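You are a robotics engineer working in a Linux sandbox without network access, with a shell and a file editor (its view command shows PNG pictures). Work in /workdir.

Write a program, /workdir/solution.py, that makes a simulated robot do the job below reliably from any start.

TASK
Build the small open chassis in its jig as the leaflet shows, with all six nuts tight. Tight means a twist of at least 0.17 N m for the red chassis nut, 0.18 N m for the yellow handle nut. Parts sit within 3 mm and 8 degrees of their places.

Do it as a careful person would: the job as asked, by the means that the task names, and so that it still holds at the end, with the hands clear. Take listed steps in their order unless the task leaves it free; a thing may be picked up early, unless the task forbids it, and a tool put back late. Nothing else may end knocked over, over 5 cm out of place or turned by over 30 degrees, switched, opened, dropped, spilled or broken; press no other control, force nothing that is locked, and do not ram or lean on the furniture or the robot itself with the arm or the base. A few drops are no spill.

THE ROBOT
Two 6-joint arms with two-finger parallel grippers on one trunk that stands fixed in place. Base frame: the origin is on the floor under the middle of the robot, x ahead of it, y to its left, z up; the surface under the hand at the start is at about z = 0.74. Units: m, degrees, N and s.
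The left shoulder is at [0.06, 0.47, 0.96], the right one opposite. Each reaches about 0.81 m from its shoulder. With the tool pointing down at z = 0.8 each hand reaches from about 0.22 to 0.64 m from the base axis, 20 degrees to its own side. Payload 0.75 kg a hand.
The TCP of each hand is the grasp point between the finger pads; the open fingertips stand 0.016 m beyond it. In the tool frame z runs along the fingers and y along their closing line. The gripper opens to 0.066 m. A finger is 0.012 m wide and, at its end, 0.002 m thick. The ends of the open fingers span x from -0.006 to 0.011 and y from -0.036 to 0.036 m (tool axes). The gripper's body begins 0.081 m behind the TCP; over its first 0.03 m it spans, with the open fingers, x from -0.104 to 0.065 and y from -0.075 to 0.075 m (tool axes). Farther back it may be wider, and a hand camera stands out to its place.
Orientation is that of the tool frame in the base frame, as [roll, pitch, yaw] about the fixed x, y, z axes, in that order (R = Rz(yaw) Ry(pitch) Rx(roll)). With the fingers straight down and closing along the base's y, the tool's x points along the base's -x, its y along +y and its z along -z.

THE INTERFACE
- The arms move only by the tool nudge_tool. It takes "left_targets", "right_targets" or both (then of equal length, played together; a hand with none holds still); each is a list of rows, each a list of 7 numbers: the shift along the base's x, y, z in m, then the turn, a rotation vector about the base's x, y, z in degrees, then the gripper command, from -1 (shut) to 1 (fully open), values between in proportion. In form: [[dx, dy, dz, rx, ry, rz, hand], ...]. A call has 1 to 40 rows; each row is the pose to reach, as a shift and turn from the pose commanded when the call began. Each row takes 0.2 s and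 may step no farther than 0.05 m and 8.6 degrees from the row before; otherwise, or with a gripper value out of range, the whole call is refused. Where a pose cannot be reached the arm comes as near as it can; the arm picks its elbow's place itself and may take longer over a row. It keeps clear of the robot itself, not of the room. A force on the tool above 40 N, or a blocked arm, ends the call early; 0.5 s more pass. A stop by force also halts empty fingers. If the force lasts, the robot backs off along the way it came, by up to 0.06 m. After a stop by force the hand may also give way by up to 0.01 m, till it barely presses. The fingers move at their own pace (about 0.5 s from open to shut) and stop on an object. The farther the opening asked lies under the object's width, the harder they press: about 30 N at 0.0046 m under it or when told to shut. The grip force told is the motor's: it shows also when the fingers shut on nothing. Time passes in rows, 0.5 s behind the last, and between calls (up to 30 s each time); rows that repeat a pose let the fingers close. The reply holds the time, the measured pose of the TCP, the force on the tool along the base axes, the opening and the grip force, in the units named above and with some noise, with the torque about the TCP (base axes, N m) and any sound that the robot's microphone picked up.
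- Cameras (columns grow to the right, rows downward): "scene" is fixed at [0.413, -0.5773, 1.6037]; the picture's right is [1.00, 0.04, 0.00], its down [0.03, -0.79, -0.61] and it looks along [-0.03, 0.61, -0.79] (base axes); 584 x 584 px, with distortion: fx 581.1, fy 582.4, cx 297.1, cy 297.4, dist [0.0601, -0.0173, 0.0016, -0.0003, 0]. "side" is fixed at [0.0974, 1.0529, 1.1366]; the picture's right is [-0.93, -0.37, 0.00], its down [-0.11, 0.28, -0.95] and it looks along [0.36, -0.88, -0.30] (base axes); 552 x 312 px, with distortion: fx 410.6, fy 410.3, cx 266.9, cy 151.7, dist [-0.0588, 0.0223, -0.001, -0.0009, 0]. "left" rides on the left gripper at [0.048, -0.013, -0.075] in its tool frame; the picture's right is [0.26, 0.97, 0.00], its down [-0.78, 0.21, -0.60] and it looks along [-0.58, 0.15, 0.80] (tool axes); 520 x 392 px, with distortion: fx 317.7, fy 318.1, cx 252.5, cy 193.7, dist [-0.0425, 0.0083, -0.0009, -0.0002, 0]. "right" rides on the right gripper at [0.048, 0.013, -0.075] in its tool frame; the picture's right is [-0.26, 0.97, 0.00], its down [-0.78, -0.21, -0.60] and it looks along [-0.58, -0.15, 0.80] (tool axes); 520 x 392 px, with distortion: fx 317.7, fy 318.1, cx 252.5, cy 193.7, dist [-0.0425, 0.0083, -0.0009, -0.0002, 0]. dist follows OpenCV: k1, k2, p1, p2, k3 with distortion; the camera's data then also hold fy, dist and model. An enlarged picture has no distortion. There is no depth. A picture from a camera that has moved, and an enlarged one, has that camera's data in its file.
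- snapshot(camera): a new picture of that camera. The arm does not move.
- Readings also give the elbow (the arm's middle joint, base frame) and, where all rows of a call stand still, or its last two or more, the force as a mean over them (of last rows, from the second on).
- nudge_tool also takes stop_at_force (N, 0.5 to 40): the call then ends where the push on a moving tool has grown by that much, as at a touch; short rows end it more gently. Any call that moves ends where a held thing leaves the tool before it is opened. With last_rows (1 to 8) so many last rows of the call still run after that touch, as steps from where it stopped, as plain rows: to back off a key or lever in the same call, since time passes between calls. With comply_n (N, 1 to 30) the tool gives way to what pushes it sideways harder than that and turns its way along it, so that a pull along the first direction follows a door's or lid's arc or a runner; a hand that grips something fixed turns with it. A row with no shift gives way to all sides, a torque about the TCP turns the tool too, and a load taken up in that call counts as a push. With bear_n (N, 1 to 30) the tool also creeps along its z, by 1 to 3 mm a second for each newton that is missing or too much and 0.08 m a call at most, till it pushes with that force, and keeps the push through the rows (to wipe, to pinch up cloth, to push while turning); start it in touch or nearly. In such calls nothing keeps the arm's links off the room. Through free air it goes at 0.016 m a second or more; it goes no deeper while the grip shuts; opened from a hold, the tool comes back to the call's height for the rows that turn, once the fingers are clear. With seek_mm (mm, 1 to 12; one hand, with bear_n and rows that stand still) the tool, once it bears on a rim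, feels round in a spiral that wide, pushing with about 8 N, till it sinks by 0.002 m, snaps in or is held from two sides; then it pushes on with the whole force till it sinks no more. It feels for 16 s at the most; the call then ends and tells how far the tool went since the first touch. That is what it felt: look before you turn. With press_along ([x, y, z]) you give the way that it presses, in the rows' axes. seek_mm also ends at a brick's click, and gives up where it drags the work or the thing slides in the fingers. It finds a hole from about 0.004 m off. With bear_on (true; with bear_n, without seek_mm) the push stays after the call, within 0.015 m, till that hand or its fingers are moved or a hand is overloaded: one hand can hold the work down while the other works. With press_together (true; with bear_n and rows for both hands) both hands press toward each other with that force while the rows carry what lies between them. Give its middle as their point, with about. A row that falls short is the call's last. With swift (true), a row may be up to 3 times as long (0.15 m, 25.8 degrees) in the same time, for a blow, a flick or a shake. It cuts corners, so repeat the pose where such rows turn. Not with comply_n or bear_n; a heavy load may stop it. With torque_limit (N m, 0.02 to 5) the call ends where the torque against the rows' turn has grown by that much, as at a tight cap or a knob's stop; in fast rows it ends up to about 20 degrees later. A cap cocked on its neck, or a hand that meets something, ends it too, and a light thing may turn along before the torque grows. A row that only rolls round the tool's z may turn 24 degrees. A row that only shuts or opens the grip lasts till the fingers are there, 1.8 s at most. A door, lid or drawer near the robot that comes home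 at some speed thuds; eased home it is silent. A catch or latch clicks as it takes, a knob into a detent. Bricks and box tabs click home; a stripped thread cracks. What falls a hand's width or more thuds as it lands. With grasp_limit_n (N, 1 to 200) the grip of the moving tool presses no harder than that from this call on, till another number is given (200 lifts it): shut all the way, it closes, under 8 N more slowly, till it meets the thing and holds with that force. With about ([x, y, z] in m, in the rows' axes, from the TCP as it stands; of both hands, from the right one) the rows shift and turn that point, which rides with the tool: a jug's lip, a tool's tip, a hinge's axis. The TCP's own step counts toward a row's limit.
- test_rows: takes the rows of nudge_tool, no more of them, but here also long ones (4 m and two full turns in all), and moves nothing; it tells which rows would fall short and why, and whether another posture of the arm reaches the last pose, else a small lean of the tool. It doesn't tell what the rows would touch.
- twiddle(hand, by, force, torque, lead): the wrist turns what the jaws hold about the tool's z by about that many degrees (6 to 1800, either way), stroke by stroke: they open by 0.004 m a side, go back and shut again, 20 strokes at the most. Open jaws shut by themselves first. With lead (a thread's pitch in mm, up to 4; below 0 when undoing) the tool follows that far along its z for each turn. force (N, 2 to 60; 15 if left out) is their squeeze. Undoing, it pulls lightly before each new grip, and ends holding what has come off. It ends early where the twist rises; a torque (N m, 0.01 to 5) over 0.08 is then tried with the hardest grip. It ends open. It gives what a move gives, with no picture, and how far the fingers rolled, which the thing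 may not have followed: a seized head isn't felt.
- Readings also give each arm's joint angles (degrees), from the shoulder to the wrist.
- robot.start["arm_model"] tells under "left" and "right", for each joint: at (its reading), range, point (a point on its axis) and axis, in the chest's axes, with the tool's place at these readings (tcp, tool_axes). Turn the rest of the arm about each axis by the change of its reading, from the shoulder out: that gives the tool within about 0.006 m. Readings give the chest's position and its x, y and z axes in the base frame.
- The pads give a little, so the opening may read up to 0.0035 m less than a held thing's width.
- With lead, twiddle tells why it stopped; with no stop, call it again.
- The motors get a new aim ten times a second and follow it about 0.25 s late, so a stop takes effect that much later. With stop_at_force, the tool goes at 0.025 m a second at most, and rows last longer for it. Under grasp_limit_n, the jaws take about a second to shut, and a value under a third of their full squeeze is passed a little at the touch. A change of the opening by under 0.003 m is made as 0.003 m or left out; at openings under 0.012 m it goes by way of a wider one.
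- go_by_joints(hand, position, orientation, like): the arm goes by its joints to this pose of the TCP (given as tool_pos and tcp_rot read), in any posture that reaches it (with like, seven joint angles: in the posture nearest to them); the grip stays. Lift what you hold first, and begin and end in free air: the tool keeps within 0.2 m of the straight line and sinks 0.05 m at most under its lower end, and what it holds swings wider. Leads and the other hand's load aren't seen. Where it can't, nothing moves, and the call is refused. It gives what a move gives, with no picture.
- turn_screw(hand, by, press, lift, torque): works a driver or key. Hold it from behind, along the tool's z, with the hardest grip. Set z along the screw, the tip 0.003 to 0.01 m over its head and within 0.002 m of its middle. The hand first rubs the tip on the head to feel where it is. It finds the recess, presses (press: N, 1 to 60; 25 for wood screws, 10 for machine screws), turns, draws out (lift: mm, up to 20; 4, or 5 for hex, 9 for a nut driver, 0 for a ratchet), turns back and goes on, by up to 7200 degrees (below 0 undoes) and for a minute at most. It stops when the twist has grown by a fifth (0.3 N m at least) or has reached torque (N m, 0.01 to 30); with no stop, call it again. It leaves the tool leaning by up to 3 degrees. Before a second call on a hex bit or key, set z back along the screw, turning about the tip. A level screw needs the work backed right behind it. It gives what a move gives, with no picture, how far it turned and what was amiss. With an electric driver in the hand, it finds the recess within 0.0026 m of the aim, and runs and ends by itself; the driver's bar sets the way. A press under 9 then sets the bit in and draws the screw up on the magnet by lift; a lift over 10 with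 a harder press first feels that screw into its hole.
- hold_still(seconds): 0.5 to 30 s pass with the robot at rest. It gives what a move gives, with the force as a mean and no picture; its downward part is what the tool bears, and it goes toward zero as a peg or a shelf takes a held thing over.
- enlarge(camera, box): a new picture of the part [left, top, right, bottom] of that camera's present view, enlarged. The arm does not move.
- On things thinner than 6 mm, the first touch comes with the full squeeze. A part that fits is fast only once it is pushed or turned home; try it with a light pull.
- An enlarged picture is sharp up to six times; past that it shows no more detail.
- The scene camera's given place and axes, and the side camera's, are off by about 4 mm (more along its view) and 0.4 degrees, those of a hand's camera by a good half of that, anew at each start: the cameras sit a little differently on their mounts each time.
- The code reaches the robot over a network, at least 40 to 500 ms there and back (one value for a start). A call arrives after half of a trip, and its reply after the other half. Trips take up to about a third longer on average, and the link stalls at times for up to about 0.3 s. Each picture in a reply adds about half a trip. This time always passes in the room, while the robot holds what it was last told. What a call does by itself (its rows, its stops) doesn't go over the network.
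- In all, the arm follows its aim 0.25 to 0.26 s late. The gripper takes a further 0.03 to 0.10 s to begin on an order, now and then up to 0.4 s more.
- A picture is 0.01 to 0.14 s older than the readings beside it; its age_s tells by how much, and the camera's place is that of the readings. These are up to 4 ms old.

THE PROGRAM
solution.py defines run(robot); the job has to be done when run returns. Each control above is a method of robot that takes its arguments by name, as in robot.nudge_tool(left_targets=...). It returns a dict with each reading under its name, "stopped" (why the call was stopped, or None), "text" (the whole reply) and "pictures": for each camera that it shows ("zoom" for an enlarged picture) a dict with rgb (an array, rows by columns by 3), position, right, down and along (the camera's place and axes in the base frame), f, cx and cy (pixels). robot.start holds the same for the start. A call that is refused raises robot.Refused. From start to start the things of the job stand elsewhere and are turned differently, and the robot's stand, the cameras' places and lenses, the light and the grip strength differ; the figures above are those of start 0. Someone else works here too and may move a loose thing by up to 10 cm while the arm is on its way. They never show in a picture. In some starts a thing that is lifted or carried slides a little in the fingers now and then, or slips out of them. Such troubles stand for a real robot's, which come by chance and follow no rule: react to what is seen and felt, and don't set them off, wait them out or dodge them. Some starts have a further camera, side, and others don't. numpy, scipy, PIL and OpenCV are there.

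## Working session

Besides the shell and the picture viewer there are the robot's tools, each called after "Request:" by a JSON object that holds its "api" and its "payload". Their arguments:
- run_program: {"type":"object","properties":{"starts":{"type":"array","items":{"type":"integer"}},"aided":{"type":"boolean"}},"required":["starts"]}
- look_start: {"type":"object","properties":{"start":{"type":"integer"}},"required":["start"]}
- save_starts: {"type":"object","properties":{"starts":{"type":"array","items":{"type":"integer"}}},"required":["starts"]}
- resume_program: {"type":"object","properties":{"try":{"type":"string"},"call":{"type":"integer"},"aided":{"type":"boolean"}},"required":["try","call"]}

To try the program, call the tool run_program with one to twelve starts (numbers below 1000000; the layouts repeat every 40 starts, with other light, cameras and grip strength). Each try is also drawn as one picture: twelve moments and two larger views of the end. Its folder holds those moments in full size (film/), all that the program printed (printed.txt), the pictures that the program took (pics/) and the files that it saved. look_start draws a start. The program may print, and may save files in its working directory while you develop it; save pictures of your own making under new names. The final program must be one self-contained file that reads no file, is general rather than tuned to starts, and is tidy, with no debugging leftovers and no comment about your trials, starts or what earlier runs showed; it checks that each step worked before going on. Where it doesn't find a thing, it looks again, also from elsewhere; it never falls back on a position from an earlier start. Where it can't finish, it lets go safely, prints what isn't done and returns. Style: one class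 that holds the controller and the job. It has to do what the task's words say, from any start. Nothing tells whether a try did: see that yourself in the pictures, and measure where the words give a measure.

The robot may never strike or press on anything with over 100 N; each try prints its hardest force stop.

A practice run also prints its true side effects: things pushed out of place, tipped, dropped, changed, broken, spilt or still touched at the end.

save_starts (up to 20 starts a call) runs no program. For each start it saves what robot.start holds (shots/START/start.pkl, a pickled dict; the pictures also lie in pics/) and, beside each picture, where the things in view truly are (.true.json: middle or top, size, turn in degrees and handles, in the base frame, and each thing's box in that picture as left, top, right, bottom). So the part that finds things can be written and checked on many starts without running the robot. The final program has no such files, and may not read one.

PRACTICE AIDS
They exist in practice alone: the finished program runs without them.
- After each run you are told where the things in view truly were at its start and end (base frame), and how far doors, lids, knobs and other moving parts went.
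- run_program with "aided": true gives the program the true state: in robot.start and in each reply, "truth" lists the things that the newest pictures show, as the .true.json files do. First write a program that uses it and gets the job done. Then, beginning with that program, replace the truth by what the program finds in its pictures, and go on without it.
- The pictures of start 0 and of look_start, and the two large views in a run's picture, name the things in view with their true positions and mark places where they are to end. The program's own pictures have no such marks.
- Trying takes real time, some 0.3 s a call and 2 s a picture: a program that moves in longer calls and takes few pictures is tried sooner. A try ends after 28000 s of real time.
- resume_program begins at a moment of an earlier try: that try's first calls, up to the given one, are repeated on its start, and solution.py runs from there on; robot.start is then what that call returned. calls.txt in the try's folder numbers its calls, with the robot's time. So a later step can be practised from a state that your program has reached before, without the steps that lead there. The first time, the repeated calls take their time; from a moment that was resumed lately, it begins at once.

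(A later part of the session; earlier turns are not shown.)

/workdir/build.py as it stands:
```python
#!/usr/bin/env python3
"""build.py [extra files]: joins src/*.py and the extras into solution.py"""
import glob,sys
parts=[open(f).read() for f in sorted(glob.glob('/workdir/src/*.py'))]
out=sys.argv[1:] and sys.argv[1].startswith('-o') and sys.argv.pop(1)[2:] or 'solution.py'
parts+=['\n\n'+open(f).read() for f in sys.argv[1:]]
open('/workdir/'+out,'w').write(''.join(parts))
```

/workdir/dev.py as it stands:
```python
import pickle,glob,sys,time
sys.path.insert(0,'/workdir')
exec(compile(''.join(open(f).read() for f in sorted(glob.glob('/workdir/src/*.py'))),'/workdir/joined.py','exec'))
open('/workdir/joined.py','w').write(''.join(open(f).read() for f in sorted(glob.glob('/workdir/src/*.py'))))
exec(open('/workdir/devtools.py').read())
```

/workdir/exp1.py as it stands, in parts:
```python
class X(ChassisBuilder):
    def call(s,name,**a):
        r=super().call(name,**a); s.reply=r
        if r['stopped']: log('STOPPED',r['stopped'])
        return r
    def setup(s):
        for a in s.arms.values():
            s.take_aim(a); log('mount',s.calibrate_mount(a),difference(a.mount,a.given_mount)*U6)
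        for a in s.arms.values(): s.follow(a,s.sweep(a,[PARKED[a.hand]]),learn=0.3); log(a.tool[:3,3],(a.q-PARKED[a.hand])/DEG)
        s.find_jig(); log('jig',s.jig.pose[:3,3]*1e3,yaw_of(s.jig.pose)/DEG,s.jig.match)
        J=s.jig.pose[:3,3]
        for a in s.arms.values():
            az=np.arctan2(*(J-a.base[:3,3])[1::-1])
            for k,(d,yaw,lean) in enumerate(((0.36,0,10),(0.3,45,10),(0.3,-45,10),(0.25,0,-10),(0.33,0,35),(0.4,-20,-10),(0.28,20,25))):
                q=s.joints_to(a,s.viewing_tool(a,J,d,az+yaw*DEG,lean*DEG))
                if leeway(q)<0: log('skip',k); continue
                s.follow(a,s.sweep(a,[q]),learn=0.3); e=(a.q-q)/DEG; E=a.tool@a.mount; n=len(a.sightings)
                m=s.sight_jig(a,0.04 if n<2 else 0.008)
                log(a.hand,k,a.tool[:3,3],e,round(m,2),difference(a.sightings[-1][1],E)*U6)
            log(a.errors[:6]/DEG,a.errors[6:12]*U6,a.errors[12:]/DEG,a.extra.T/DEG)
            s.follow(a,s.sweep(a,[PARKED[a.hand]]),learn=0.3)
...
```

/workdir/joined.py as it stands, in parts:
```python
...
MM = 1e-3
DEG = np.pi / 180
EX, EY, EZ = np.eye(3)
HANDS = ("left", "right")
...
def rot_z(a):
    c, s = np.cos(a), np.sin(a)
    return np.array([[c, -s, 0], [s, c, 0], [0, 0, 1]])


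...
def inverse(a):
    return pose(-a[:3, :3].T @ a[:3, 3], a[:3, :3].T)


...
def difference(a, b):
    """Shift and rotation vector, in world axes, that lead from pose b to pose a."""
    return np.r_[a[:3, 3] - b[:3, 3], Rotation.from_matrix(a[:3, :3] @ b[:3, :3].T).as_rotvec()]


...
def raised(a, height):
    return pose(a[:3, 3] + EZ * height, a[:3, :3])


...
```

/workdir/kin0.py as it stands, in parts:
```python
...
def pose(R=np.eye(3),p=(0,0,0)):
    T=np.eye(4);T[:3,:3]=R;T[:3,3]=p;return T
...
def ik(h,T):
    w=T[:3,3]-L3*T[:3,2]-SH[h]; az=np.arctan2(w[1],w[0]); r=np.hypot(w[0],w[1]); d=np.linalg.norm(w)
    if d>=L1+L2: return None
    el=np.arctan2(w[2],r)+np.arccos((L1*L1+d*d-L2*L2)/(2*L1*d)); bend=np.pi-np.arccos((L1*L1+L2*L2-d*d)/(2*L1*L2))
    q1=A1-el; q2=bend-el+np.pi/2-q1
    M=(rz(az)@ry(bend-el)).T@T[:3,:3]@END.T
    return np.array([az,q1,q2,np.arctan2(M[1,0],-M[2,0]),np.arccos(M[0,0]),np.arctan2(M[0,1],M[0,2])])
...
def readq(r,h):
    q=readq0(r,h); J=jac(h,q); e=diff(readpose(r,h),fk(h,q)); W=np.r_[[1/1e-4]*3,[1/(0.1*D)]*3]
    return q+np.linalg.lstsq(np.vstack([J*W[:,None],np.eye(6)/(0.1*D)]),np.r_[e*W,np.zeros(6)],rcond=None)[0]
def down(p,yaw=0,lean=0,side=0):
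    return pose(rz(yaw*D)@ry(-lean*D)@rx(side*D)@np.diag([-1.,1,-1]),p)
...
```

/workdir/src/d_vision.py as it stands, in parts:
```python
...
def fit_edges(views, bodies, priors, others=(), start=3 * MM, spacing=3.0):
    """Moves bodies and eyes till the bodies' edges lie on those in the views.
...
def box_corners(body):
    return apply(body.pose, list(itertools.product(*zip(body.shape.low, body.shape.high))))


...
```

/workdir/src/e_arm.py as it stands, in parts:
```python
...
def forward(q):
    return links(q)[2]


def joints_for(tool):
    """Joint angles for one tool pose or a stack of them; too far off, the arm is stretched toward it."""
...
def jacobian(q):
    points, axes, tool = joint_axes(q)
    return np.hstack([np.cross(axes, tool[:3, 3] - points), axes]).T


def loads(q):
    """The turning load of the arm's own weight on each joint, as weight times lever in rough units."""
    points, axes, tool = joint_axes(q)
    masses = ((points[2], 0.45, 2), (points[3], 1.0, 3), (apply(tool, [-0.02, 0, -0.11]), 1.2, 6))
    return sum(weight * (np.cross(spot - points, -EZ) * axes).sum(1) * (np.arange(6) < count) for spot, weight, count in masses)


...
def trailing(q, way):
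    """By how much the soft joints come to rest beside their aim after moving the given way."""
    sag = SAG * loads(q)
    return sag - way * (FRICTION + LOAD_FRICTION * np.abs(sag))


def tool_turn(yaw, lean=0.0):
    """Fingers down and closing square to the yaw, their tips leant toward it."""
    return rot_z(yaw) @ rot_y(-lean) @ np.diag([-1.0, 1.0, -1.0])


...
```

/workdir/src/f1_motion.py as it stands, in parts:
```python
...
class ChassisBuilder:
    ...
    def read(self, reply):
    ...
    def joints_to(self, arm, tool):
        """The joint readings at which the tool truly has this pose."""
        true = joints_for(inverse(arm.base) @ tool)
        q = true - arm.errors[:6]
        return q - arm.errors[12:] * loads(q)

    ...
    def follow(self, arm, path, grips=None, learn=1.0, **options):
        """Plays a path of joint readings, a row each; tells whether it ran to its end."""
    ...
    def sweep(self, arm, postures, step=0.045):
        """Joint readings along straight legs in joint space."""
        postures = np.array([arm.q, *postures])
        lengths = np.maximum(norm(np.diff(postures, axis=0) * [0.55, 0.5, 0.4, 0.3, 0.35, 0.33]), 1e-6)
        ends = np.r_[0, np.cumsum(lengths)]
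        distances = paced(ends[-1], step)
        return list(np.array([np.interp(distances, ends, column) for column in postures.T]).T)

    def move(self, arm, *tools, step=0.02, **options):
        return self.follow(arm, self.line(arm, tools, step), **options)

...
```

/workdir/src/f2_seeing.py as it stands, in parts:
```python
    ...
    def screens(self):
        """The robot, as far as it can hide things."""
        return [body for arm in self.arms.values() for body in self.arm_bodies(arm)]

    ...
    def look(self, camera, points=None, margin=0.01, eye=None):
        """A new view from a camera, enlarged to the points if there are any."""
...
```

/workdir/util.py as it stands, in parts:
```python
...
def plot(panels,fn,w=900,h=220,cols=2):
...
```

Request:
{"api": "run_program", "payload": {"starts": [0,2]}}

```text
start 0: the program ran to its end; ended at 431 s after 223 calls; force stops 0; side effects: none; picture: runs/009_start0/film.png
truly, at the start (base frame, m): chassis foot middle [0.298, 0.329, 0.773], turned -86.0 degrees; chassis foot middle [0.303, 0.027, 0.773], turned 134.0 degrees; chassis foot middle [0.352, 0.258, 0.773], turned -58.0 degrees; chassis foot middle [0.533, -0.024, 0.773], turned -162.0 degrees; long black rail middle [0.429, 0.329, 0.755], turned 1.0 degrees; black cross rail middle [0.496, 0.438, 0.791], turned 13.0 degrees; silver upright middle [0.319, 0.455, 0.77], turned -45.0 degrees; blue board carrier middle [0.495, -0.078, 0.748], turned 0.0 degrees; long black rail middle [0.461, 0.377, 0.755], turned 2.0 degrees; black cross rail middle [0.55, 0.542, 0.791], turned -21.0 degrees; silver upright middle [0.625, 0.405, 0.77], turned 64.0 degrees; blue board carrier middle [0.561, -0.189, 0.748], turned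 -16.0 degrees; orange carrying handle middle [0.379, -0.033, 0.758], turned 5.0 degrees; red chassis nut middle [0.315, -0.109, 0.747], turned -87.0 degrees; red chassis nut middle [0.641, -0.127, 0.747], turned 156.0 degrees; red chassis nut middle [0.386, -0.107, 0.747], turned 89.0 degrees
truly, at the end (base frame, m): chassis foot middle [0.298, 0.329, 0.773], turned -86.0 degrees; chassis foot middle [0.303, 0.027, 0.773], turned 134.0 degrees; chassis foot middle [0.352, 0.258, 0.773], turned -58.0 degrees; chassis foot middle [0.533, -0.024, 0.773], turned -162.0 degrees; long black rail middle [0.429, 0.329, 0.755], turned 1.0 degrees; black cross rail middle [0.496, 0.438, 0.791], turned 13.0 degrees; silver upright middle [0.319, 0.455, 0.77], turned -45.0 degrees; blue board carrier middle [0.495, -0.078, 0.748], turned 0.0 degrees; long black rail middle [0.461, 0.377, 0.755], turned 2.0 degrees; black cross rail middle [0.55, 0.542, 0.791], turned -21.0 degrees; silver upright middle [0.625, 0.405, 0.77], turned 64.0 degrees; blue board carrier middle [0.561, -0.189, 0.748], turned -16.0 degrees; orange carrying handle middle [0.379, -0.033, 0.758], turned 5.0 degrees; red chassis nut middle [0.315, -0.109, 0.747], turned -87.0 degrees; red chassis nut middle [0.641, -0.127, 0.747], turned 156.0 degrees; red chassis nut middle [0.386, -0.107, 0.747], turned 89.0 degrees

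start 2: the program ran to its end; ended at 379 s after 219 calls; force stops 0; side effects: none; picture: runs/009_start2/film.png
truly, at the start (base frame, m): chassis foot middle [0.298, 0.116, 0.773], turned 171.0 degrees; chassis foot middle [0.306, 0.06, 0.773], turned -136.0 degrees; chassis foot middle [0.326, -0.166, 0.773], turned -121.0 degrees; chassis foot middle [0.417, -0.292, 0.773], turned 110.0 degrees; long black rail middle [0.435, 0.182, 0.755], turned 1.0 degrees; black cross rail middle [0.496, 0.301, 0.791], turned -4.0 degrees; silver upright middle [0.697, 0.244, 0.77], turned -151.0 degrees; blue board carrier middle [0.503, -0.221, 0.748], turned -7.0 degrees; long black rail middle [0.501, 0.237, 0.755], turned -8.0 degrees; black cross rail middle [0.523, 0.372, 0.791], turned -15.0 degrees; silver upright middle [0.408, 0.139, 0.77], turned -28.0 degrees; blue board carrier middle [0.537, -0.299, 0.748], turned 0.0 degrees; orange carrying handle middle [0.471, -0.154, 0.758], turned 1.0 degrees; red chassis nut middle [0.354, -0.284, 0.747], turned 84.0 degrees; red chassis nut middle [0.402, -0.401, 0.747], turned -35.0 degrees; red chassis nut middle [0.53, -0.341, 0.747], turned -8.0 degrees
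truly, at the end (base frame, m): chassis foot middle [0.298, 0.116, 0.773], turned 171.0 degrees; chassis foot middle [0.306, 0.06, 0.773], turned -136.0 degrees; chassis foot middle [0.326, -0.166, 0.773], turned -121.0 degrees; chassis foot middle [0.417, -0.292, 0.773], turned 110.0 degrees; long black rail middle [0.435, 0.182, 0.755], turned 1.0 degrees; black cross rail middle [0.496, 0.301, 0.791], turned -4.0 degrees; silver upright middle [0.697, 0.244, 0.77], turned -151.0 degrees; blue board carrier middle [0.503, -0.221, 0.748], turned -7.0 degrees; long black rail middle [0.501, 0.237, 0.755], turned -8.0 degrees; black cross rail middle [0.523, 0.372, 0.791], turned -15.0 degrees; silver upright middle [0.408, 0.139, 0.77], turned -28.0 degrees; blue board carrier middle [0.537, -0.299, 0.748], turned 0.0 degrees; orange carrying handle middle [0.471, -0.154, 0.758], turned 1.0 degrees; red chassis nut middle [0.354, -0.284, 0.747], turned 84.0 degrees; red chassis nut middle [0.402, -0.401, 0.747], turned -35.0 degrees; red chassis nut middle [0.53, -0.341, 0.747], turned -8.0 degrees
```

```bash
cd /workdir; head -90 runs/009_start0/log.txt; head -26 runs/009_start2/log.txt
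```

```text
mount 0.740794076860748 [ 1.32 -2.02 -2.29 -0.08 -0.03 -0.21]
mount 0.7586448876849324 [ 1.78  3.56 -0.7   0.02 -0.16  0.1 ]
[0.16 0.65 1.04] [ 0.21 -0.11 -0.18  0.01  0.24  0.5 ]
[ 0.16 -0.65  1.04] [-0.29 -0.23 -0.07  0.04 -0.03 -0.89]
jig [475.39 144.96 739.99] 0.3162182894176625 0.6578235253149306
left 0 [0.33 0.22 0.95] [ 0.11 -0.15 -0.11  0.08 -0.1  -0.14] 0.72 [-3.01 -7.61 -0.16  1.36  0.82  3.35]
left 1 [0.36 0.1  0.91] [-0.08  0.02 -0.14  0.32  0.11 -0.14] 0.72 [ 0.85  0.35  0.81 -0.01 -0.1  -0.  ]
left 2 [0.43 0.26 0.91] [-0.06 -0.08  0.06 -0.32 -0.1   0.04] 0.72 [-0.9  -0.83  0.68  0.01 -0.21  0.03]
left 3 [0.43 0.16 0.89] [-0.08  0.02 -0.2   0.11  0.03  0.13] 0.76 [-1.06  0.44  0.21 -0.05 -0.13  0.  ]
skip 4
left 5 [0.39 0.2  1.03] [ 0.05 -0.34  0.76 -0.17 -0.65  0.07] 0.72 [-1.66 -1.18  0.88  0.18 -0.08  0.01]
left 6 [0.33 0.17 0.85] [-0.21  0.07  0.12  0.59 -0.22 -0.54] 0.71 [ 0.04  0.11  0.68  0.    0.11 -0.04]
[ 0.02  0.06 -0.01  0.79  1.44 -3.58] [-1.24 -8.03 -0.04  0.38 -0.05  0.  ] [ 0.   -0.05 -0.01 -0.24 -0.16 -0.  ] [[-0.08 -0.14 -0.14 -0.1  -0.12 -0.21]
 [ 0.06 -0.03  0.23  0.28 -0.08  0.18]]
right 0 [0.36 0.02 0.95] [-0.09  0.17 -0.88 -0.31  0.54  0.38] 0.68 [-2.95 -5.85 -2.76 -1.37  0.69 -3.53]
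skip 1
skip 2
skip 3
right 4 [ 0.34 -0.01  0.85] [-0.11  0.18 -0.13 -0.72  0.09  0.67] 0.72 [3.83 2.38 0.23 0.17 0.33 0.04]
skip 5
right 6 [0.42 0.01 0.86] [ 0.3  -0.22  0.18 -0.17 -0.09  0.41] 0.7 [-0.77  0.51  0.7   0.12  0.14 -0.01]
[ 0.43  0.4  -0.41 -0.49  1.83  3.96] [ 3.95 -7.26 -1.47 -0.16 -0.21  0.01] [ 0.   -0.05  0.01 -0.31  0.65 -0.01] [[ 0.   -0.02 -0.21 -0.3   0.02 -0.14]
 [-0.06 -0.02 -0.06 -0.05  0.14  0.32]]
0 0.54 
 [[ 1.01 -0.27 -1.78  0.93  0.7  -0.71 -0.81]
 [-0.08 -1.06 -0.34 -0.69 -0.29  0.86  0.76]
 [ 0.39 -1.01 -2.17  1.68  1.18 -1.96 -1.96]
 [-0.21 -0.01  0.14 -0.16 -0.21  0.12  0.13]
 [ 0.09  0.02  0.35 -0.23 -0.18  0.32  0.31]
 [ 0.12 -0.02 -0.14 -0.02  0.03  0.06  0.  ]]
1 0.61 
 [[ 0.44 -1.21  0.62  0.62  0.4  -1.3  -1.2 ]
 [-0.5   0.48  0.44  0.3  -1.19  0.17  0.36]
 [ 4.93 -6.6   0.57  3.04  1.81 -2.42 -2.41]
 [-0.14  0.38  0.1  -0.18 -0.33  0.18  0.19]
 [-0.24  0.28  0.01 -0.26 -0.39  0.35  0.36]
 [ 0.04  0.06 -0.16  0.08  0.22 -0.23 -0.22]]
2 0.37 
 [[ 0.62  0.51 -0.06 -1.77 -0.77  0.92  0.92]
 [ 0.35  0.14  1.3   0.02 -0.51 -0.52 -0.52]
 [ 1.07  0.35 -0.99 -1.07  0.48  0.27  0.27]
 [-0.2  -0.24  0.34  0.11 -0.1  -0.08 -0.08]
 [-0.1  -0.19  0.01  0.52  0.18 -0.21 -0.21]
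 [-0.1  -0.08 -0.01  0.11  0.01  0.05  0.05]]
3 0.31 
 [[-0.24 -0.64  0.77  1.7   0.12 -0.07  0.02]
 [ 0.12  0.62 -0.02 -0.83 -0.93 -0.72 -0.72]
 [-0.23 -1.29  0.28  2.33  0.74  0.36  0.36]
 [-0.    0.29  0.06 -0.31 -0.18 -0.1  -0.1 ]
 [-0.18  0.06  0.12 -0.4  -0.17 -0.15 -0.16]
 [ 0.24  0.19 -0.38 -0.22 -0.08 -0.18 -0.17]]
4 0.45 
 [[-0.26 -0.55  0.14 -0.73 -0.42 -0.75 -0.75]
 [ 0.55 -0.16  0.12  0.03 -0.07  0.14  0.24]
 [-0.53 -2.17  0.42  0.02  0.    0.35  0.35]
 [ 0.2  -0.27 -0.17 -0.11 -0.04  0.03  0.04]
 [ 0.42  0.21 -0.08 -0.09 -0.17  0.25  0.25]
 [-0.21  0.28  0.39  0.22 -0.09  0.05  0.05]]
5 0.42 
 [[ 0.23 -0.07 -0.07 -0.07  0.43  1.01  1.01]
 [-0.64 -0.25 -0.24 -0.24  0.25  1.15  1.15]
 [ 0.56 -0.43 -0.43 -0.43  0.48  0.39  0.39]
 [-0.02 -0.06 -0.08 -0.08  0.13  0.02  0.02]
 [-0.02 -0.04 -0.04 -0.04 -0.05 -0.06 -0.06]
 [-0.2   0.03  0.09  0.09 -0.24  0.34  0.34]]
6 0.52 
 [[ 1.   -0.77 -0.58 -0.88  0.66  0.84  0.84]
 [ 0.94 -0.55 -0.15 -0.44  0.16  0.06  0.06]
 [-0.08 -0.98 -0.7  -0.09  0.72  0.61  0.61]
 [-0.04 -0.08 -0.1   0.    0.21  0.15  0.15]
 [ 0.05  0.24  0.04  0.14 -0.26 -0.33 -0.33]
 [-0.13 -0.28  0.16 -0.03 -0.14 -0.12 -0.12]]
7 0.36 
 [[-0.69 -1.39 -0.18  0.    0.01  0.11  0.11]
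 [ 0.13  0.46  0.64 -0.77 -0.26 -0.27 -0.27]
 [ 0.12 -0.95  1.14 -0.19 -0.68  0.79  0.79]
 [-0.16  0.08  0.12 -0.22 -0.07 -0.19 -0.19]
 [ 0.03  0.35 -0.04  0.08  0.02 -0.17 -0.17]
 [ 0.31  0.21 -0.33  0.16  0.16  0.03  0.03]]
8 0.45 
 [[-0.03 -0.91  0.14  0.56  0.29  0.49  0.49]
 [ 0.52 -0.17  0.7   1.   -1.57 -1.79 -1.79]
 [ 0.12 -0.08 -0.4  -0.19  1.09  0.65  0.65]
 [ 0.05  0.11 -0.06  0.05  0.03 -0.3  -0.3 ]
 [-0.11  0.08  0.24  0.09 -0.17 -0.53 -0.53]
 [-0.11 -0.06 -0.1  -0.05 -0.03 -0.04 -0.04]]
9 0.56 
 [[ 0.18 -0.02  0.49  0.38  0.3  -0.82 -0.82]
 [ 0.64  0.85  0.34 -0.26 -0.77  0.27  0.27]
 [ 0.35 -3.16 -0.69  0.6   1.68 -2.87 -2.87]
mount 0.7460314785948915 [ 0.73 -0.05 -0.1   0.02  0.03  0.06]
mount 0.760427212894386 [ 0.1   0.48 -3.55  0.01  0.01  0.03]
[0.17 0.65 1.04] [-0.09 -0.29 -0.01  0.08 -0.09  0.19]
[ 0.17 -0.66  1.04] [-0.3  -0.06 -0.05  0.01 -0.36 -0.6 ]
jig [473.67  -3.24 740.  ] -0.04038270611724992 0.706003056338209
left 0 [0.34 0.1  0.95] [ 0.23  0.47 -0.75  0.2  -0.1  -0.27] 0.71 [-5.2  -3.84 -1.99  1.85 -0.18  2.71]
left 1 [ 0.35 -0.02  0.91] [ 0.    0.15 -0.59  0.03  0.76  0.27] 0.73 [-0.71 -0.46  0.92 -0.07 -0.16  0.12]
left 2 [0.46 0.12 0.91] [-0.02  0.22 -0.19 -0.35 -0.03  0.21] 0.76 [ 0.12 -0.54  1.59  0.24  0.02 -0.02]
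skip 3
skip 4
skip 5
left 6 [0.33 0.05 0.86] [ 0.08  0.04  0.11 -0.09 -0.05  0.24] 0.75 [ 0.03 -1.11  0.52  0.15 -0.02  0.16]
[-0.71 -0.01  0.24  1.98  1.27 -3.95] [-0.44 -4.27 -0.32  0.24  0.04 -0.01] [ 0.   -0.06 -0.04  1.21  0.43  0.  ] [[ 0.09 -0.01 -0.4  -0.11 -0.08  0.07]
 [-0.03  0.19 -0.03  0.07  0.23  0.12]]
right 0 [ 0.34 -0.11  0.95] [ 0.14 -0.24  0.19 -0.35 -0.45  0.52] 0.7 [-1.99 -6.08 -0.41 -2.26 -0.27  3.03]
right 1 [ 0.45 -0.13  0.9 ] [ 0.31 -0.02 -0.18  0.13  0.1   0.36] 0.75 [ 0.16 -0.37  0.04 -0.19 -0.14  0.01]
right 2 [0.35 0.02 0.9 ] [-0.09  0.02 -0.12 -0.19 -0.09  0.07] 0.75 [ 0.35  0.33 -0.58  0.24 -0.28 -0.06]
skip 3
skip 4
skip 5
right 6 [ 0.4  -0.13  0.85] [ 0.17  0.13 -0.24 -0.03  0.52  0.34] 0.73 [ 0.7   0.42 -0.79  0.19 -0.24  0.09]
[ 0.72 -0.05  0.17 -1.65  1.34 -1.91] [ 0.44 -2.64  0.49 -0.15  0.24  0.01] [ 0.   -0.06 -0.01  1.94 -0.01  0.03] [[ 0.05  0.02 -0.03 -0.16 -0.09  0.03]
 [ 0.01 -0.07 -0.09  0.03  0.01  0.18]]
0 0.54 
 [[-0.77  1.04  0.24 -0.76 -0.56  0.76  0.76]
 [ 0.78 -1.48 -0.84  0.07 -0.04 -0.58 -0.58]
```

```bash
cd /workdir && cat > lag3.py <<'E'
from dev import *
D=pickle.load(open('runs/009_start0/lag.pkl','rb'))+pickle.load(open('runs/009_start2/lag.pkl','rb'))
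k,q0,q,aim,way,tg=[np.array(x) for x in zip(*D)]
pan=[]
for j in range(6):
    n=slice(0,72)
    pan.append((f'j{j}: read-target (red), aim-target minus model (green)',[(q-tg)[n,j]/DEG,np.array([a+trailing(t,w)-t for a,t,w in zip(aim,tg,way)])[n,j]/DEG,way[n,j]*0.03]))
plot(pan,'pics/m1.png',w=800,h=260)
lag=(q-aim)/DEG; mv=np.abs(q-q0)>0.05*DEG; L=np.array([loads(x) for x in q])
for j in range(6):
    for first in (1,0):
        m=mv[:,j]&((k==0)==first)&(np.sign(q-q0)[:,j]==way[:,j]); A=np.c_[L[m,j],-way[m,j],-way[m,j]*np.abs(L[m,j]),np.ones(m.sum())]
        x=np.linalg.solve(A.T@A+1e-4*np.eye(4),A.T@lag[m,j]); print(j,first,m.sum(),x,np.std(lag[m,j]-A@x).round(3))
E
python3 lag3.py
```

```text
0 1 38 [0.   0.07 0.   0.06] 0.129
0 0 93 [0.   0.1  0.   0.04] 0.123
1 1 45 [ 2.21 -1.53  1.76 -1.67] 0.122
1 0 129 [ 1.13  0.18  0.5  -0.12] 0.14
2 1 48 [ 0.02  0.05 -0.02 -0.05] 0.307
2 0 150 [-0.44  0.97 -1.03  0.58] 0.286
3 1 41 [ 6.    0.04 -1.93 -0.03] 0.199
3 0 117 [ 4.52  0.02  1.27 -0.03] 0.169
4 1 48 [1.43 0.12 1.43 0.12] 0.245
4 0 169 [3.26 0.1  0.07 0.06] 0.239
5 1 47 [ 1.24  0.14 -3.47  0.11] 0.294
5 0 166 [-35.14   0.08   9.51   0.04] 0.24
```

View /workdir/pics/m1.png

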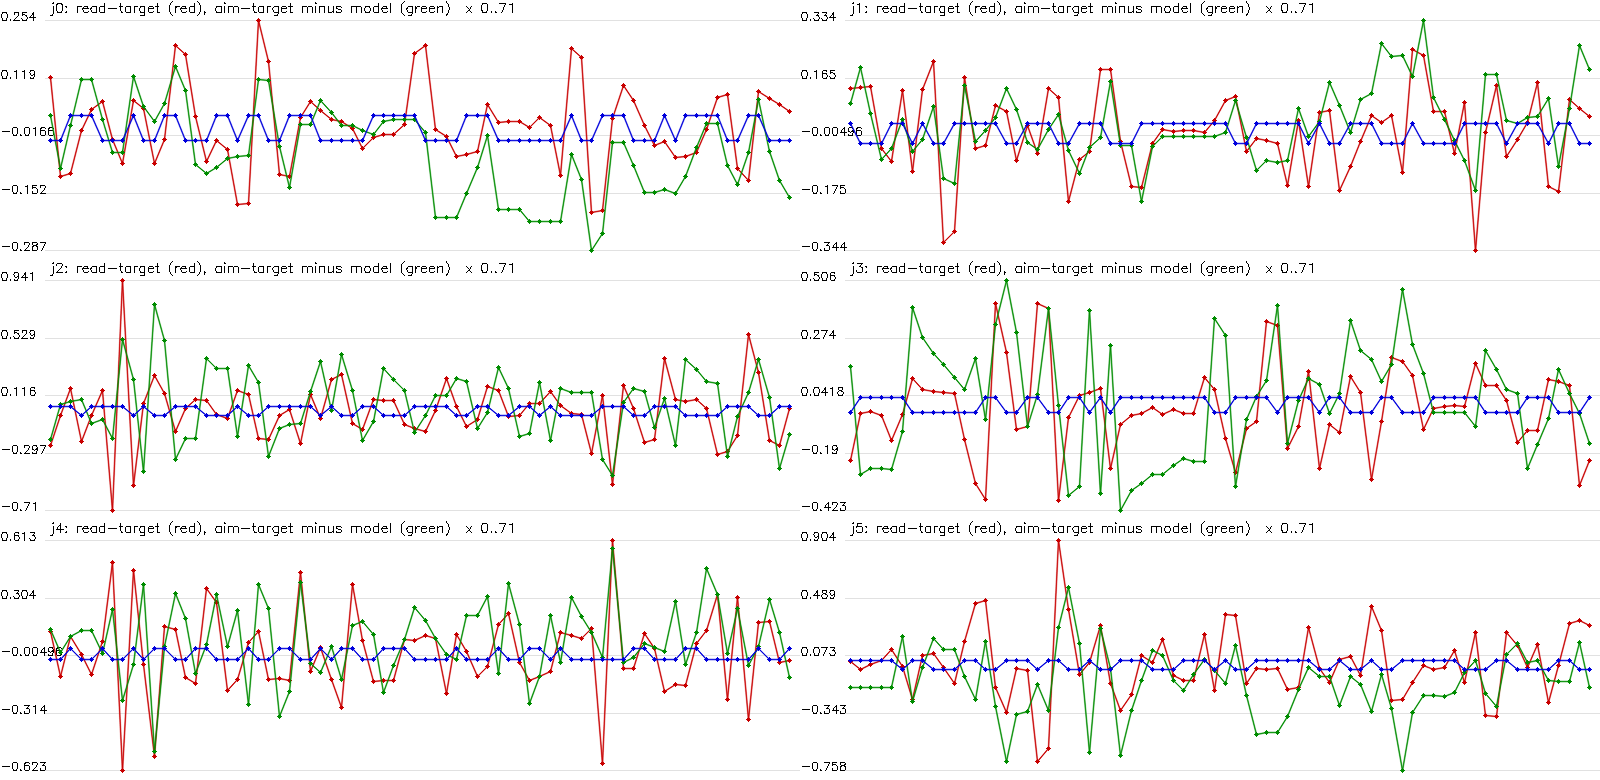

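```bash
cd /workdir && for r in 004_start0 005_start0 006_start0; do echo "== $r"; cat runs/$r/solution.py; head -c 2500 runs/$r/printed.txt; done
```

```text
== 004_start0
import time, os, numpy as np
def run(robot):
    print(os.getcwd(), os.listdir('.'), os.cpu_count())
    print([a for a in dir(robot) if not a.startswith('_')])
    def go(rows,**k):
        t=time.time()
        r=robot.nudge_tool(left_targets=rows,**k)
        print(rows[-1], r['time_s'], r['left_tool_pos'], r['left_tcp_rot'], r['left_joint angles'], r['left_force'], list(r['pictures']), round(time.time()-t,2))
        return r
    r=go([[0.01*i,-0.012*i,-0.01*i,0,0,0,1] for i in range(1,11)])
    print(r['text']); print([k for k in r])
    for ax in range(3):
        for s in (1,-1):
            for n in range(6):
                row=[0,0,0,0,0,0,1]; row[ax]=0.002*s
                r=go([row])
    r=robot.hold_still(seconds=3); print(r['text'])
    t=time.time(); r=robot.snapshot(camera='left'); print(time.time()-t, r['text'], list(r))
    t=time.time(); r=robot.enlarge(camera='left',box=[100,100,300,300]); print(time.time()-t, r['text'], list(r), r['pictures']['zoom']['rgb'].shape)
    r=robot.test_rows(left_targets=[[0.02*i,-0.02*i,0,0,0,0,1] for i in range(1,11)]); print(r)
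/workdir/runs/004_start0 ['.link', 'solution.py', 'printed.txt', 'pics'] 2
['Refused', 'start']
[0.1, -0.12, -0.1, 0, 0, 0, 1] 2.8 [0.4605, 0.2033, 0.8887] [179.7, -0.6, 179.9] [33.6, 29.9, 0.0, 79.9, 0.1, 70.9, 33.4] [-10.2, 7.1, -0.6] [] 1.41
time_s: 2.8
left_tool_pos: [0.4605, 0.2033, 0.8887]
left_tcp_rot: [179.7, -0.6, 179.9]
left_force: [-10.2, 7.1, -0.6]
left_wrist_torque: [-0.19, -0.17, 0.01]
left_finger_gap: 0.0661
left_finger_force: 0.0
left_joint angles: [33.6, 29.9, 0.0, 79.9, 0.1, 70.9, 33.4]
left_elbow: [0.228, 0.3589, 1.1901]
right_tool_pos: [0.2868, -0.0126, 1.0084]
right_tcp_rot: [-179.1, -0.6, -179.7]
right_force: [-5.4, -13.6, -6.5]
right_wrist_torque: [0.29, -0.18, 0.0]
right_finger_gap: 0.0661
right_finger_force: 0.0
right_joint angles: [63.6, 33.7, 0.0, 50.2, 0.1, 97.2, 63.2]
right_elbow: [0.156, -0.2769, 1.1759]
left joints allow a turn about the tool's z of: [200.0, -140.0]
chest position: [-0.0001, 0.0002, 0.9601]
chest axes: [[1.0, 0.0, 0.0], [0.0, 1.0, 0.0], [0.0, 0.0, 1.0]]
['stopped', 'text', 'time_s', 'left_tool_pos', 'left_tcp_rot', 'left_force', 'left_wrist_torque', 'left_finger_gap', 'left_finger_force', 'left_joint angles', 'left_elbow', 'right_tool_pos', 'right_tcp_rot', 'right_force', 'right_wrist_torque', 'right_finger_gap', 'right_finger_force', 'right_joint angles', 'right_elbow', "left joints allow a turn about the tool's z of", 'chest position', 'chest axes', 'pictures']
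[0.002, 0, 0, 0, 0, 0, 1] 3.7 [0.4623, 0.2022, 0.8884] [179.7, -0.6, 179.9] [33.6, 30.3, 0.0, 79.3, 0.1, 71.0, 33.4] [-9.9, 7.0, -0.2] [] 0.5
[0.002, 0, 0, 0, 0, 0, 1] 4.8 [0.4638, 0.2013, 0.8888] [179.7, -0.6, 179.9] [33.6, 30.7, 0.0, 78.7, 0.1, 71.3, 33.4] [-10.7, 6.8, -1.6] [] 0.52
[0.002, 0, 0, 0, 0, 0, 1] 5.7 [0.4658, 0.2018, 0.889] [179.7, -0.6, 180.0] [33.4, 30.9, 0.0, 78.2, 0.1, 71.5, 33.4] [-10.7, 6.2, -0.3] [] 0.49
[0.002, 0, 0, 0, 0, 0, 1] 6.7 [0.4673, 0.2005, 0.8891] [179.7, -0.6, 180.0] [33.4, 31.3, 0.0, 77.6, 0.1, 71.8, 33.3] [-11.0, 7.8, -0.1] [] 0.8
[0.002, 0, 0, 0, 0, 0, 1] 7.7 [0.4695, 0.201, 0.8885] [179.7, -0.6, 180.0] [33.3, 31.7, 0.0, 77.0, 0.1, 72.1, 33.2] [-11.0, 6.2, -0.4] [] 0.47
[0.002, 0, 0, 0, 0, 0, 1] 8.7 [0.4714, 0.2013, 0.8886] [179.7, -0.6, 180.0] [33.1, 32.0, 0.0, 76.5, 0.1, 72.3, 33.0] [-11.0, 6.1, -0.8] [] 0.47
[-0.002, 0, 0, 0, 0, 0, 1] 9.7 [0.4715, 0.2012, 0.8887] [179.7, -0.6, 180.0] [33.1, 32.0, 0.0, 76.4, 0.1, 72.3, 33.0] [3.4, -1.2, 1.9] [] 0.49
[-0.002, 0, 0, 0, 0, 0, 1] 10.7 [0.4706, 0.2016, 0.8872] [179.6,== 005_start0
import sys; sys.path.insert(0,'/workdir')
from kin0 import *
np.set_printoptions(precision=3,suppress=True,linewidth=200)
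def run(robot):
    b=B(robot); h='left'
    T=down([0.45,0.15,0.88],-30,10)
    r=b.abs(h,T); print(r['text']); q0=ik(h,T); print('q0',q0/D)
    rec=[]
    def goq(qs,tag):
        r=b.rows(h,[fk(h,q) for q in qs]); q=readq(r,h)
        print(tag,'cmd',(qs[-1]-q0)/D,'got',(q-q0)/D,'mm',diff(readpose(r,h),fk(h,q0))[:3]*1e3,r[h+'_force'],r[h+'_wrist_torque'])
    # all joints at once, small steps
    c=0
    for s,n in ((1,14),(-1,28),(1,14)):
        for i in range(n):
            c+=s*0.1*D; goq([q0+c*np.array([1,1,-1,1,1,1])],'step')
    for rep in range(3):
      for A in (1,-1):
        goq([q0+A*2*D*np.array([1,1,-1,1,1,1])]*2,'far'); goq([q0],'back')
    for rep in range(3):
      for A in (1,-1):
        goq([q0+A*a*(-1)**i*D*np.array([.5,1,-.6,1,1,1]) for i,a in enumerate(np.linspace(1.5,0,16))],'dither')
time_s: 1.6
left_tool_pos: [0.4448, 0.1538, 0.8727]
left_tcp_rot: [179.9, 8.5, 150.1]
left_force: [-7.8, 7.1, 1.3]
left_wrist_torque: [0.09, 0.26, 0.06]
left_finger_gap: 0.0661
left_finger_force: 0.1
left_joint angles: [40.1, 28.6, 0.0, 85.9, -1.9, 57.1, 11.0]
left_elbow: [0.2102, 0.3438, 1.1949]
right_tool_pos: [0.2869, -0.0126, 1.0084]
right_tcp_rot: [-179.1, -0.6, -179.7]
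right_force: [-5.8, -11.2, -5.6]
right_wrist_torque: [0.26, -0.15, 0.0]
right_finger_gap: 0.0661
right_finger_force: 0.1
right_joint angles: [63.6, 33.7, 0.0, 50.2, 0.1, 97.2, 63.2]
right_elbow: [0.156, -0.2769, 1.1759]
chest position: [-0.0001, 0.0002, 0.9601]
chest axes: [[1.0, 0.0, 0.0], [0.0, 1.0, 0.0], [0.0, 0.0, 1.0]]
q0 [-40.058  28.244  85.11    2.077  56.813 -11.046]
step cmd [ 0.1  0.1 -0.1  0.1  0.1  0.1] got [ 0.007  0.433  0.688 -0.062  0.26   0.027] mm [-4.2  3.4 -7.6] [-5.8, 4.0, 2.5] [0.1, 0.27, 0.06]
step cmd [ 0.2  0.2 -0.2  0.2  0.2  0.2] got [-0.013  0.525  0.542  0.096  0.229  0.124] mm [-3.4  3.1 -7.6] [-8.9, 8.1, -0.1] [-0.23, -0.09, 0.05]
step cmd [ 0.3  0.3 -0.3  0.3  0.3  0.3] got [0.187 0.54  0.555 0.136 0.228 0.112] mm [-2.3  4.6 -7.8] [-9.3, 7.3, -0.1] [-0.21, -0.07, 0.05]
step cmd [ 0.4  0.4 -0.4  0.4  0.4  0.4] got [0.215 0.535 0.563 0.128 0.231 0.129] mm [-2.2  4.8 -7.8] [-9.3, 6.9, 0.5] [-0.17, -0.03, 0.04]
step cmd [ 0.5  0.5 -0.5  0.5  0.5  0.5] got [0.439 0.65  0.543 0.116 0.216 0.341] mm [-1.   6.3 -8.7] [-7.8, 5.3, 1.0] [0.0, 0.11, 0.04]
step cmd [ 0.6  0.6 -0.6  0.6  0.6  0.6] got [0.437 0.702 0.558 0.319 0.199 0.333] mm [-0.7  6.8 -9.2] [-7.1, 5.0, 2.0] [0.11, 0.21, 0.06]
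step cmd [ 0.7  0.7 -0.7  0.7  0.7  0.7] got [0.481 1.028 0.04  0.854 0.702 0.413] mm [ 1.1  7.9 -9.5] [-9.0, 7.6, 0.4] [-0.17, -0.24, -0.01]
step cmd [ 0.8  0.8 -0.8  0.8  0.8  0.8] got [ 0.643  1.158 -0.16   0.721  0.911  0.633] mm [ 1.9  8.6 -9.7] [-7.4, 5.7, 0.4] [-0.04, -0.22, -0.05]
step cmd [ 0.9  0.9 -0.9  0.9  0.9  0.9] got [ 0.907  1.128 -0.124  0.714  0.868  0.815] mm [ 3.3 10.4 -9.6] [-6.2, 5.2, 1.8] [0.1, -0.02, -0.04]
step cmd [ 1.  1. -1.  1.  1.  1.] got [ 0.878  1.336 -0.139  0.902  0.835  0.797] mm [  3.4  10.7 -11.3] [-6.3, 4.5, 1.9] [0.15, 0.27, 0.04]
step cmd [ 1.1  1.1 -1.1  1.1  1.1  1.1] got [ 0.944  1.341 -0.145  1.017  0.835  0.849] mm [  4.   11.4 -11.3] [-4.9, 3.9, 1.5] [0.0, 0.15, 0.06]
step cmd [ 1.2  1.2 -1.2  1.2  1.2  1.2] got [ 1.126  1.381 -0.171  1.006  0.808  0.942] mm [  5.1  12.5 -11.5] [-1.7, 1.9, 2.0] [0.08, 0.17, 0.08]
step cmd [ 1.3  1.== 006_start0
import sys; sys.path.insert(0,'/workdir')
from kin0 import *
def run(robot):
    b=B(robot); h='left'
    T=down([0.45,0.15,0.88],-40,10)
    r=b.abs(h,T); rec=[]
    which=0 if robot.start['left_tool_pos'][1]<0.35 else 1
    rad=rz(-40*D)[:,0]; tan=rz(-40*D)[:,1]; up=np.array([0,0,1.])
    def go(ps,tag,**k):
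        r=b.rows(h,[pose(T[:3,:3],T[:3,3]+p) for p in ps],**k); rec.append((tag,ps[-1],r))
    if which==0:
        for tag,ax,st in (('tan',tan,0.0002),('rad',rad,0.0003),('up',up,0.0005)):
            for v in list(range(1,25))+list(range(23,-1,-1)): go([ax*v*st]*3,tag)
    else:
        rng=np.random.default_rng(0)
        for n in (1,4,10):
            for i in range(14):
                p=np.r_[rng.uniform(-.003,.003,2),0]
                go([p+up*0.025]*2,'hi'); go([p+up*0.025*(1-k/n) for k in range(1,n+1)],'n%d'%n)
        for i in range(14):
            p=np.r_[rng.uniform(-.003,.003,2),0]
            go([p+up*0.025]*2,'hi'); go([p],'stop',stop_at_force=30)
    pickle.dump(rec,open('rec.pkl','wb'))
```

```bash
cd /workdir && cat > lag4.py <<'E'
from dev import *
import kin0
R=pickle.load(open('runs/006_start0/rec.pkl','rb')); h='left'
T=kin0.down([0.45,0.15,0.88],-40,10)
qc=np.array([kin0.ik(h,pose(T[:3,3]+p,T[:3,:3])) for _,p,_ in R]); q=np.array([kin0.readq(r,h) for _,_,r in R])
tau=np.array([jacobian(x).T@np.r_[r['left_force'],r['left_wrist_torque']] for x,(_,_,r) in zip(q,R)])
pan=[]
for j in range(6):
    e=(qc-q)[:,j]/DEG; k=np.polyfit(e,tau[:,j],1); print(j,k,np.corrcoef(e,tau[:,j])[0,1])
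    pan.append((f'j{j} cmd(red) read(green)',[(qc[:,j]-qc[0,j])/DEG,(q[:,j]-qc[0,j])/DEG]))
    pan.append((f'j{j} cmd-read(red) torque scaled (green)',[e,(tau[:,j]-tau[:,j].mean())/np.sign(k[0])/tau[:,j].std()*e.std()+e.mean()]))
plot(pan,'pics/m1.png',w=900,h=210)
E
python3 lag4.py
```

```text
0 [-1.06  0.11] -0.29280040727631995
1 [-0.81 -0.31] -0.49719365741134547
2 [-6.58 -3.22] -0.9129308894640527
3 [ 0.02 -0.07] 0.007480067716461669
4 [3.14 0.4 ] 0.3501110688759224
5 [-0.08 -0.01] -0.3488872267487268
```

View /workdir/pics/m1.png

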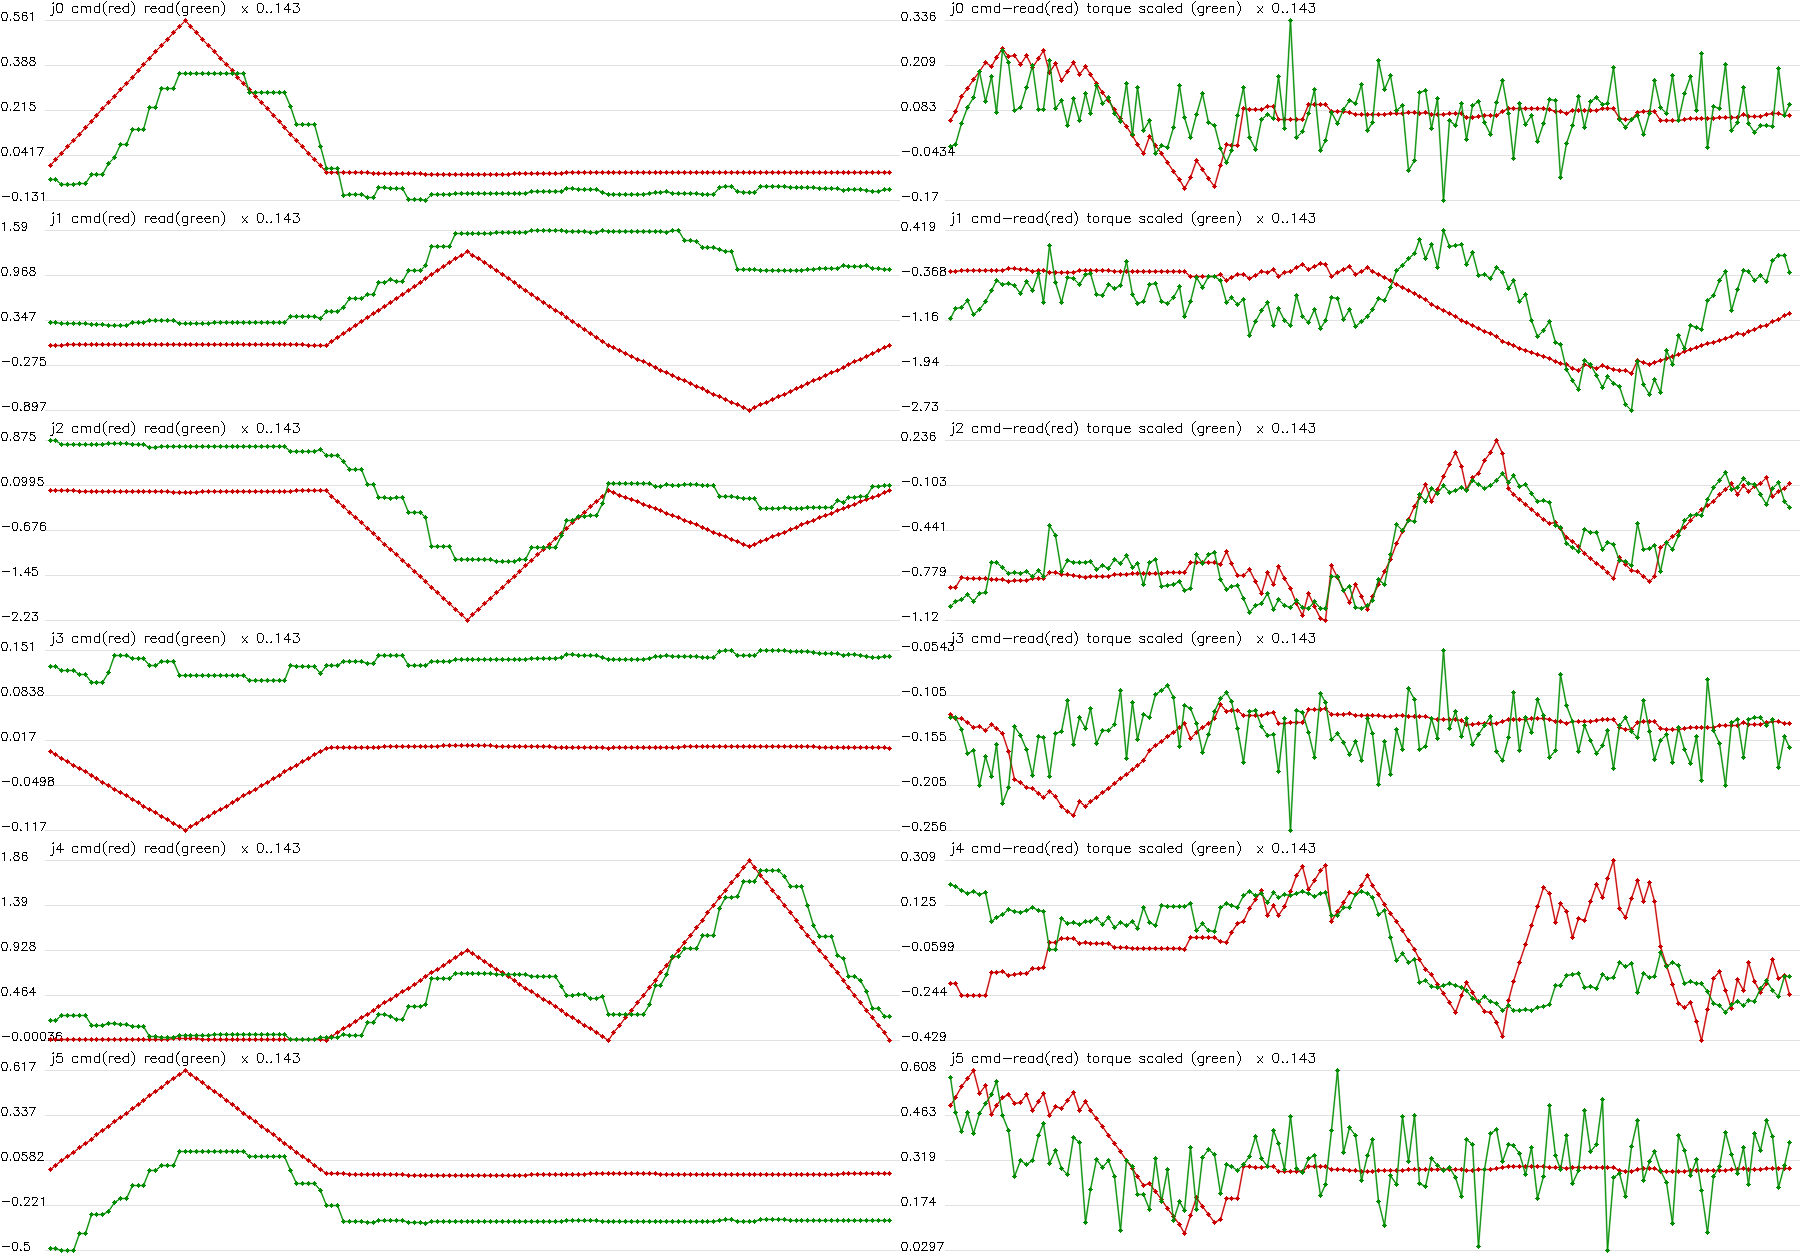

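```bash
cd /workdir && python3 - <<'E'
s=open('exp1.py').read().split('def run(robot)')[0]
s=s.replace("for a in s.arms.values():\n            az=","for a in [s.arms[h] for h in hands]:\n            az=").replace("def setup(s):","def setup(s,hands=HANDS):")
s+='''    def raw(s,a,tools,**k):
        rows=[[*d[:3].tolist(),*(d[3:]/DEG).tolist(),a.grip] for d in (difference(t,forward(a.aim)) for t in tools)]
        r=s.call('nudge_tool',**{a.hand+'_targets':rows},**k); a.aim=joints_for(tools[-1]); return r
    def seen_tool(s,a):
        v=s.look(a.hand,box_corners(s.jig),0.005); fit_edges([v],[s.jig],[(v.eye,v.eye.pose,[.01]*3+[.03]*3)],s.screens(),start=3*MM)
        return v.eye.pose@inverse(a.mount)
'''
open('expbase.py','w').write(s)
E
cat > exp2.py <<'E'
def run(robot):
    s=X(robot); s.setup(['left']); a=s.arms['left']; rng=np.random.default_rng(0); data=[]
    J=s.jig.pose[:3,3]; az=np.arctan2(*(J-a.base[:3,3])[1::-1]); rad,tan=rot_z(az)[:,0],rot_z(az)[:,1]
    T=pose(J+[-0.03,0.03,0.06],tool_turn(az,12*DEG))
    s.follow(a,s.sweep(a,[s.joints_to(a,raised(T,0.08))])); s.move(a,T); C=forward(a.aim)
    at=lambda p:pose(C[:3,3]+p,C[:3,:3])
    def rec(tag,p,see=False): data.append((tag,p,a.q,a.aim,a.tool,s.seen_tool(a) if see else None,a.tool,rad,tan,a.force,a.torque))
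    if J[1]>0.1:
        for i in range(30):
            p=rng.uniform(-.003,.003,3)*[1,1,3]; s.raw(a,[at(p)]*2); rec('rand',p,True)
        for v in list(range(1,15))+list(range(14,-1,-1)):
            p=tan*v*0.0003; s.raw(a,[at(p)]*2); rec('tan',p,True)
        for v in range(16):
            p=EZ*(0.025-v*0.002); s.raw(a,[at(p)]*2); rec('down',p,True)
    else:
        for n,L in ((1,0.004),(3,0.004),(8,0.004),(3,0.012)):
            for i in range(12):
                p=tan*rng.uniform(-.002,.002); s.raw(a,[at(p-tan*L)]*3+[at(p-tan*L*(1-k/n)) for k in range(1,n+1)]+[at(p)]); rec(f'tan{n}_{L}',p)
        for n in (2,5,12):
            for i in range(12):
                p=rad*rng.uniform(-.002,.002); s.raw(a,[at(p+EZ*0.025)]*3+[at(p+EZ*0.025*(1-k/n)) for k in range(1,n+1)]+[at(p)]); rec(f'down{n}',p)
        for n in (8,16):
            for i in range(12):
                p=tan*rng.uniform(-.002,.002); q=joints_for(at(p))
                s.raw(a,[forward(q+np.array([.6,0,0,1,0,1])*DEG*(-1)**(k//2)*(1-k/n)) for k in range(n+1)]+[at(p)]); rec(f'dither{n}',p)
    pickle.dump(data,open('rec.pkl','wb'))
E
python3 build.py devtools.py expbase.py exp2.py
```

```text
(no output)
```

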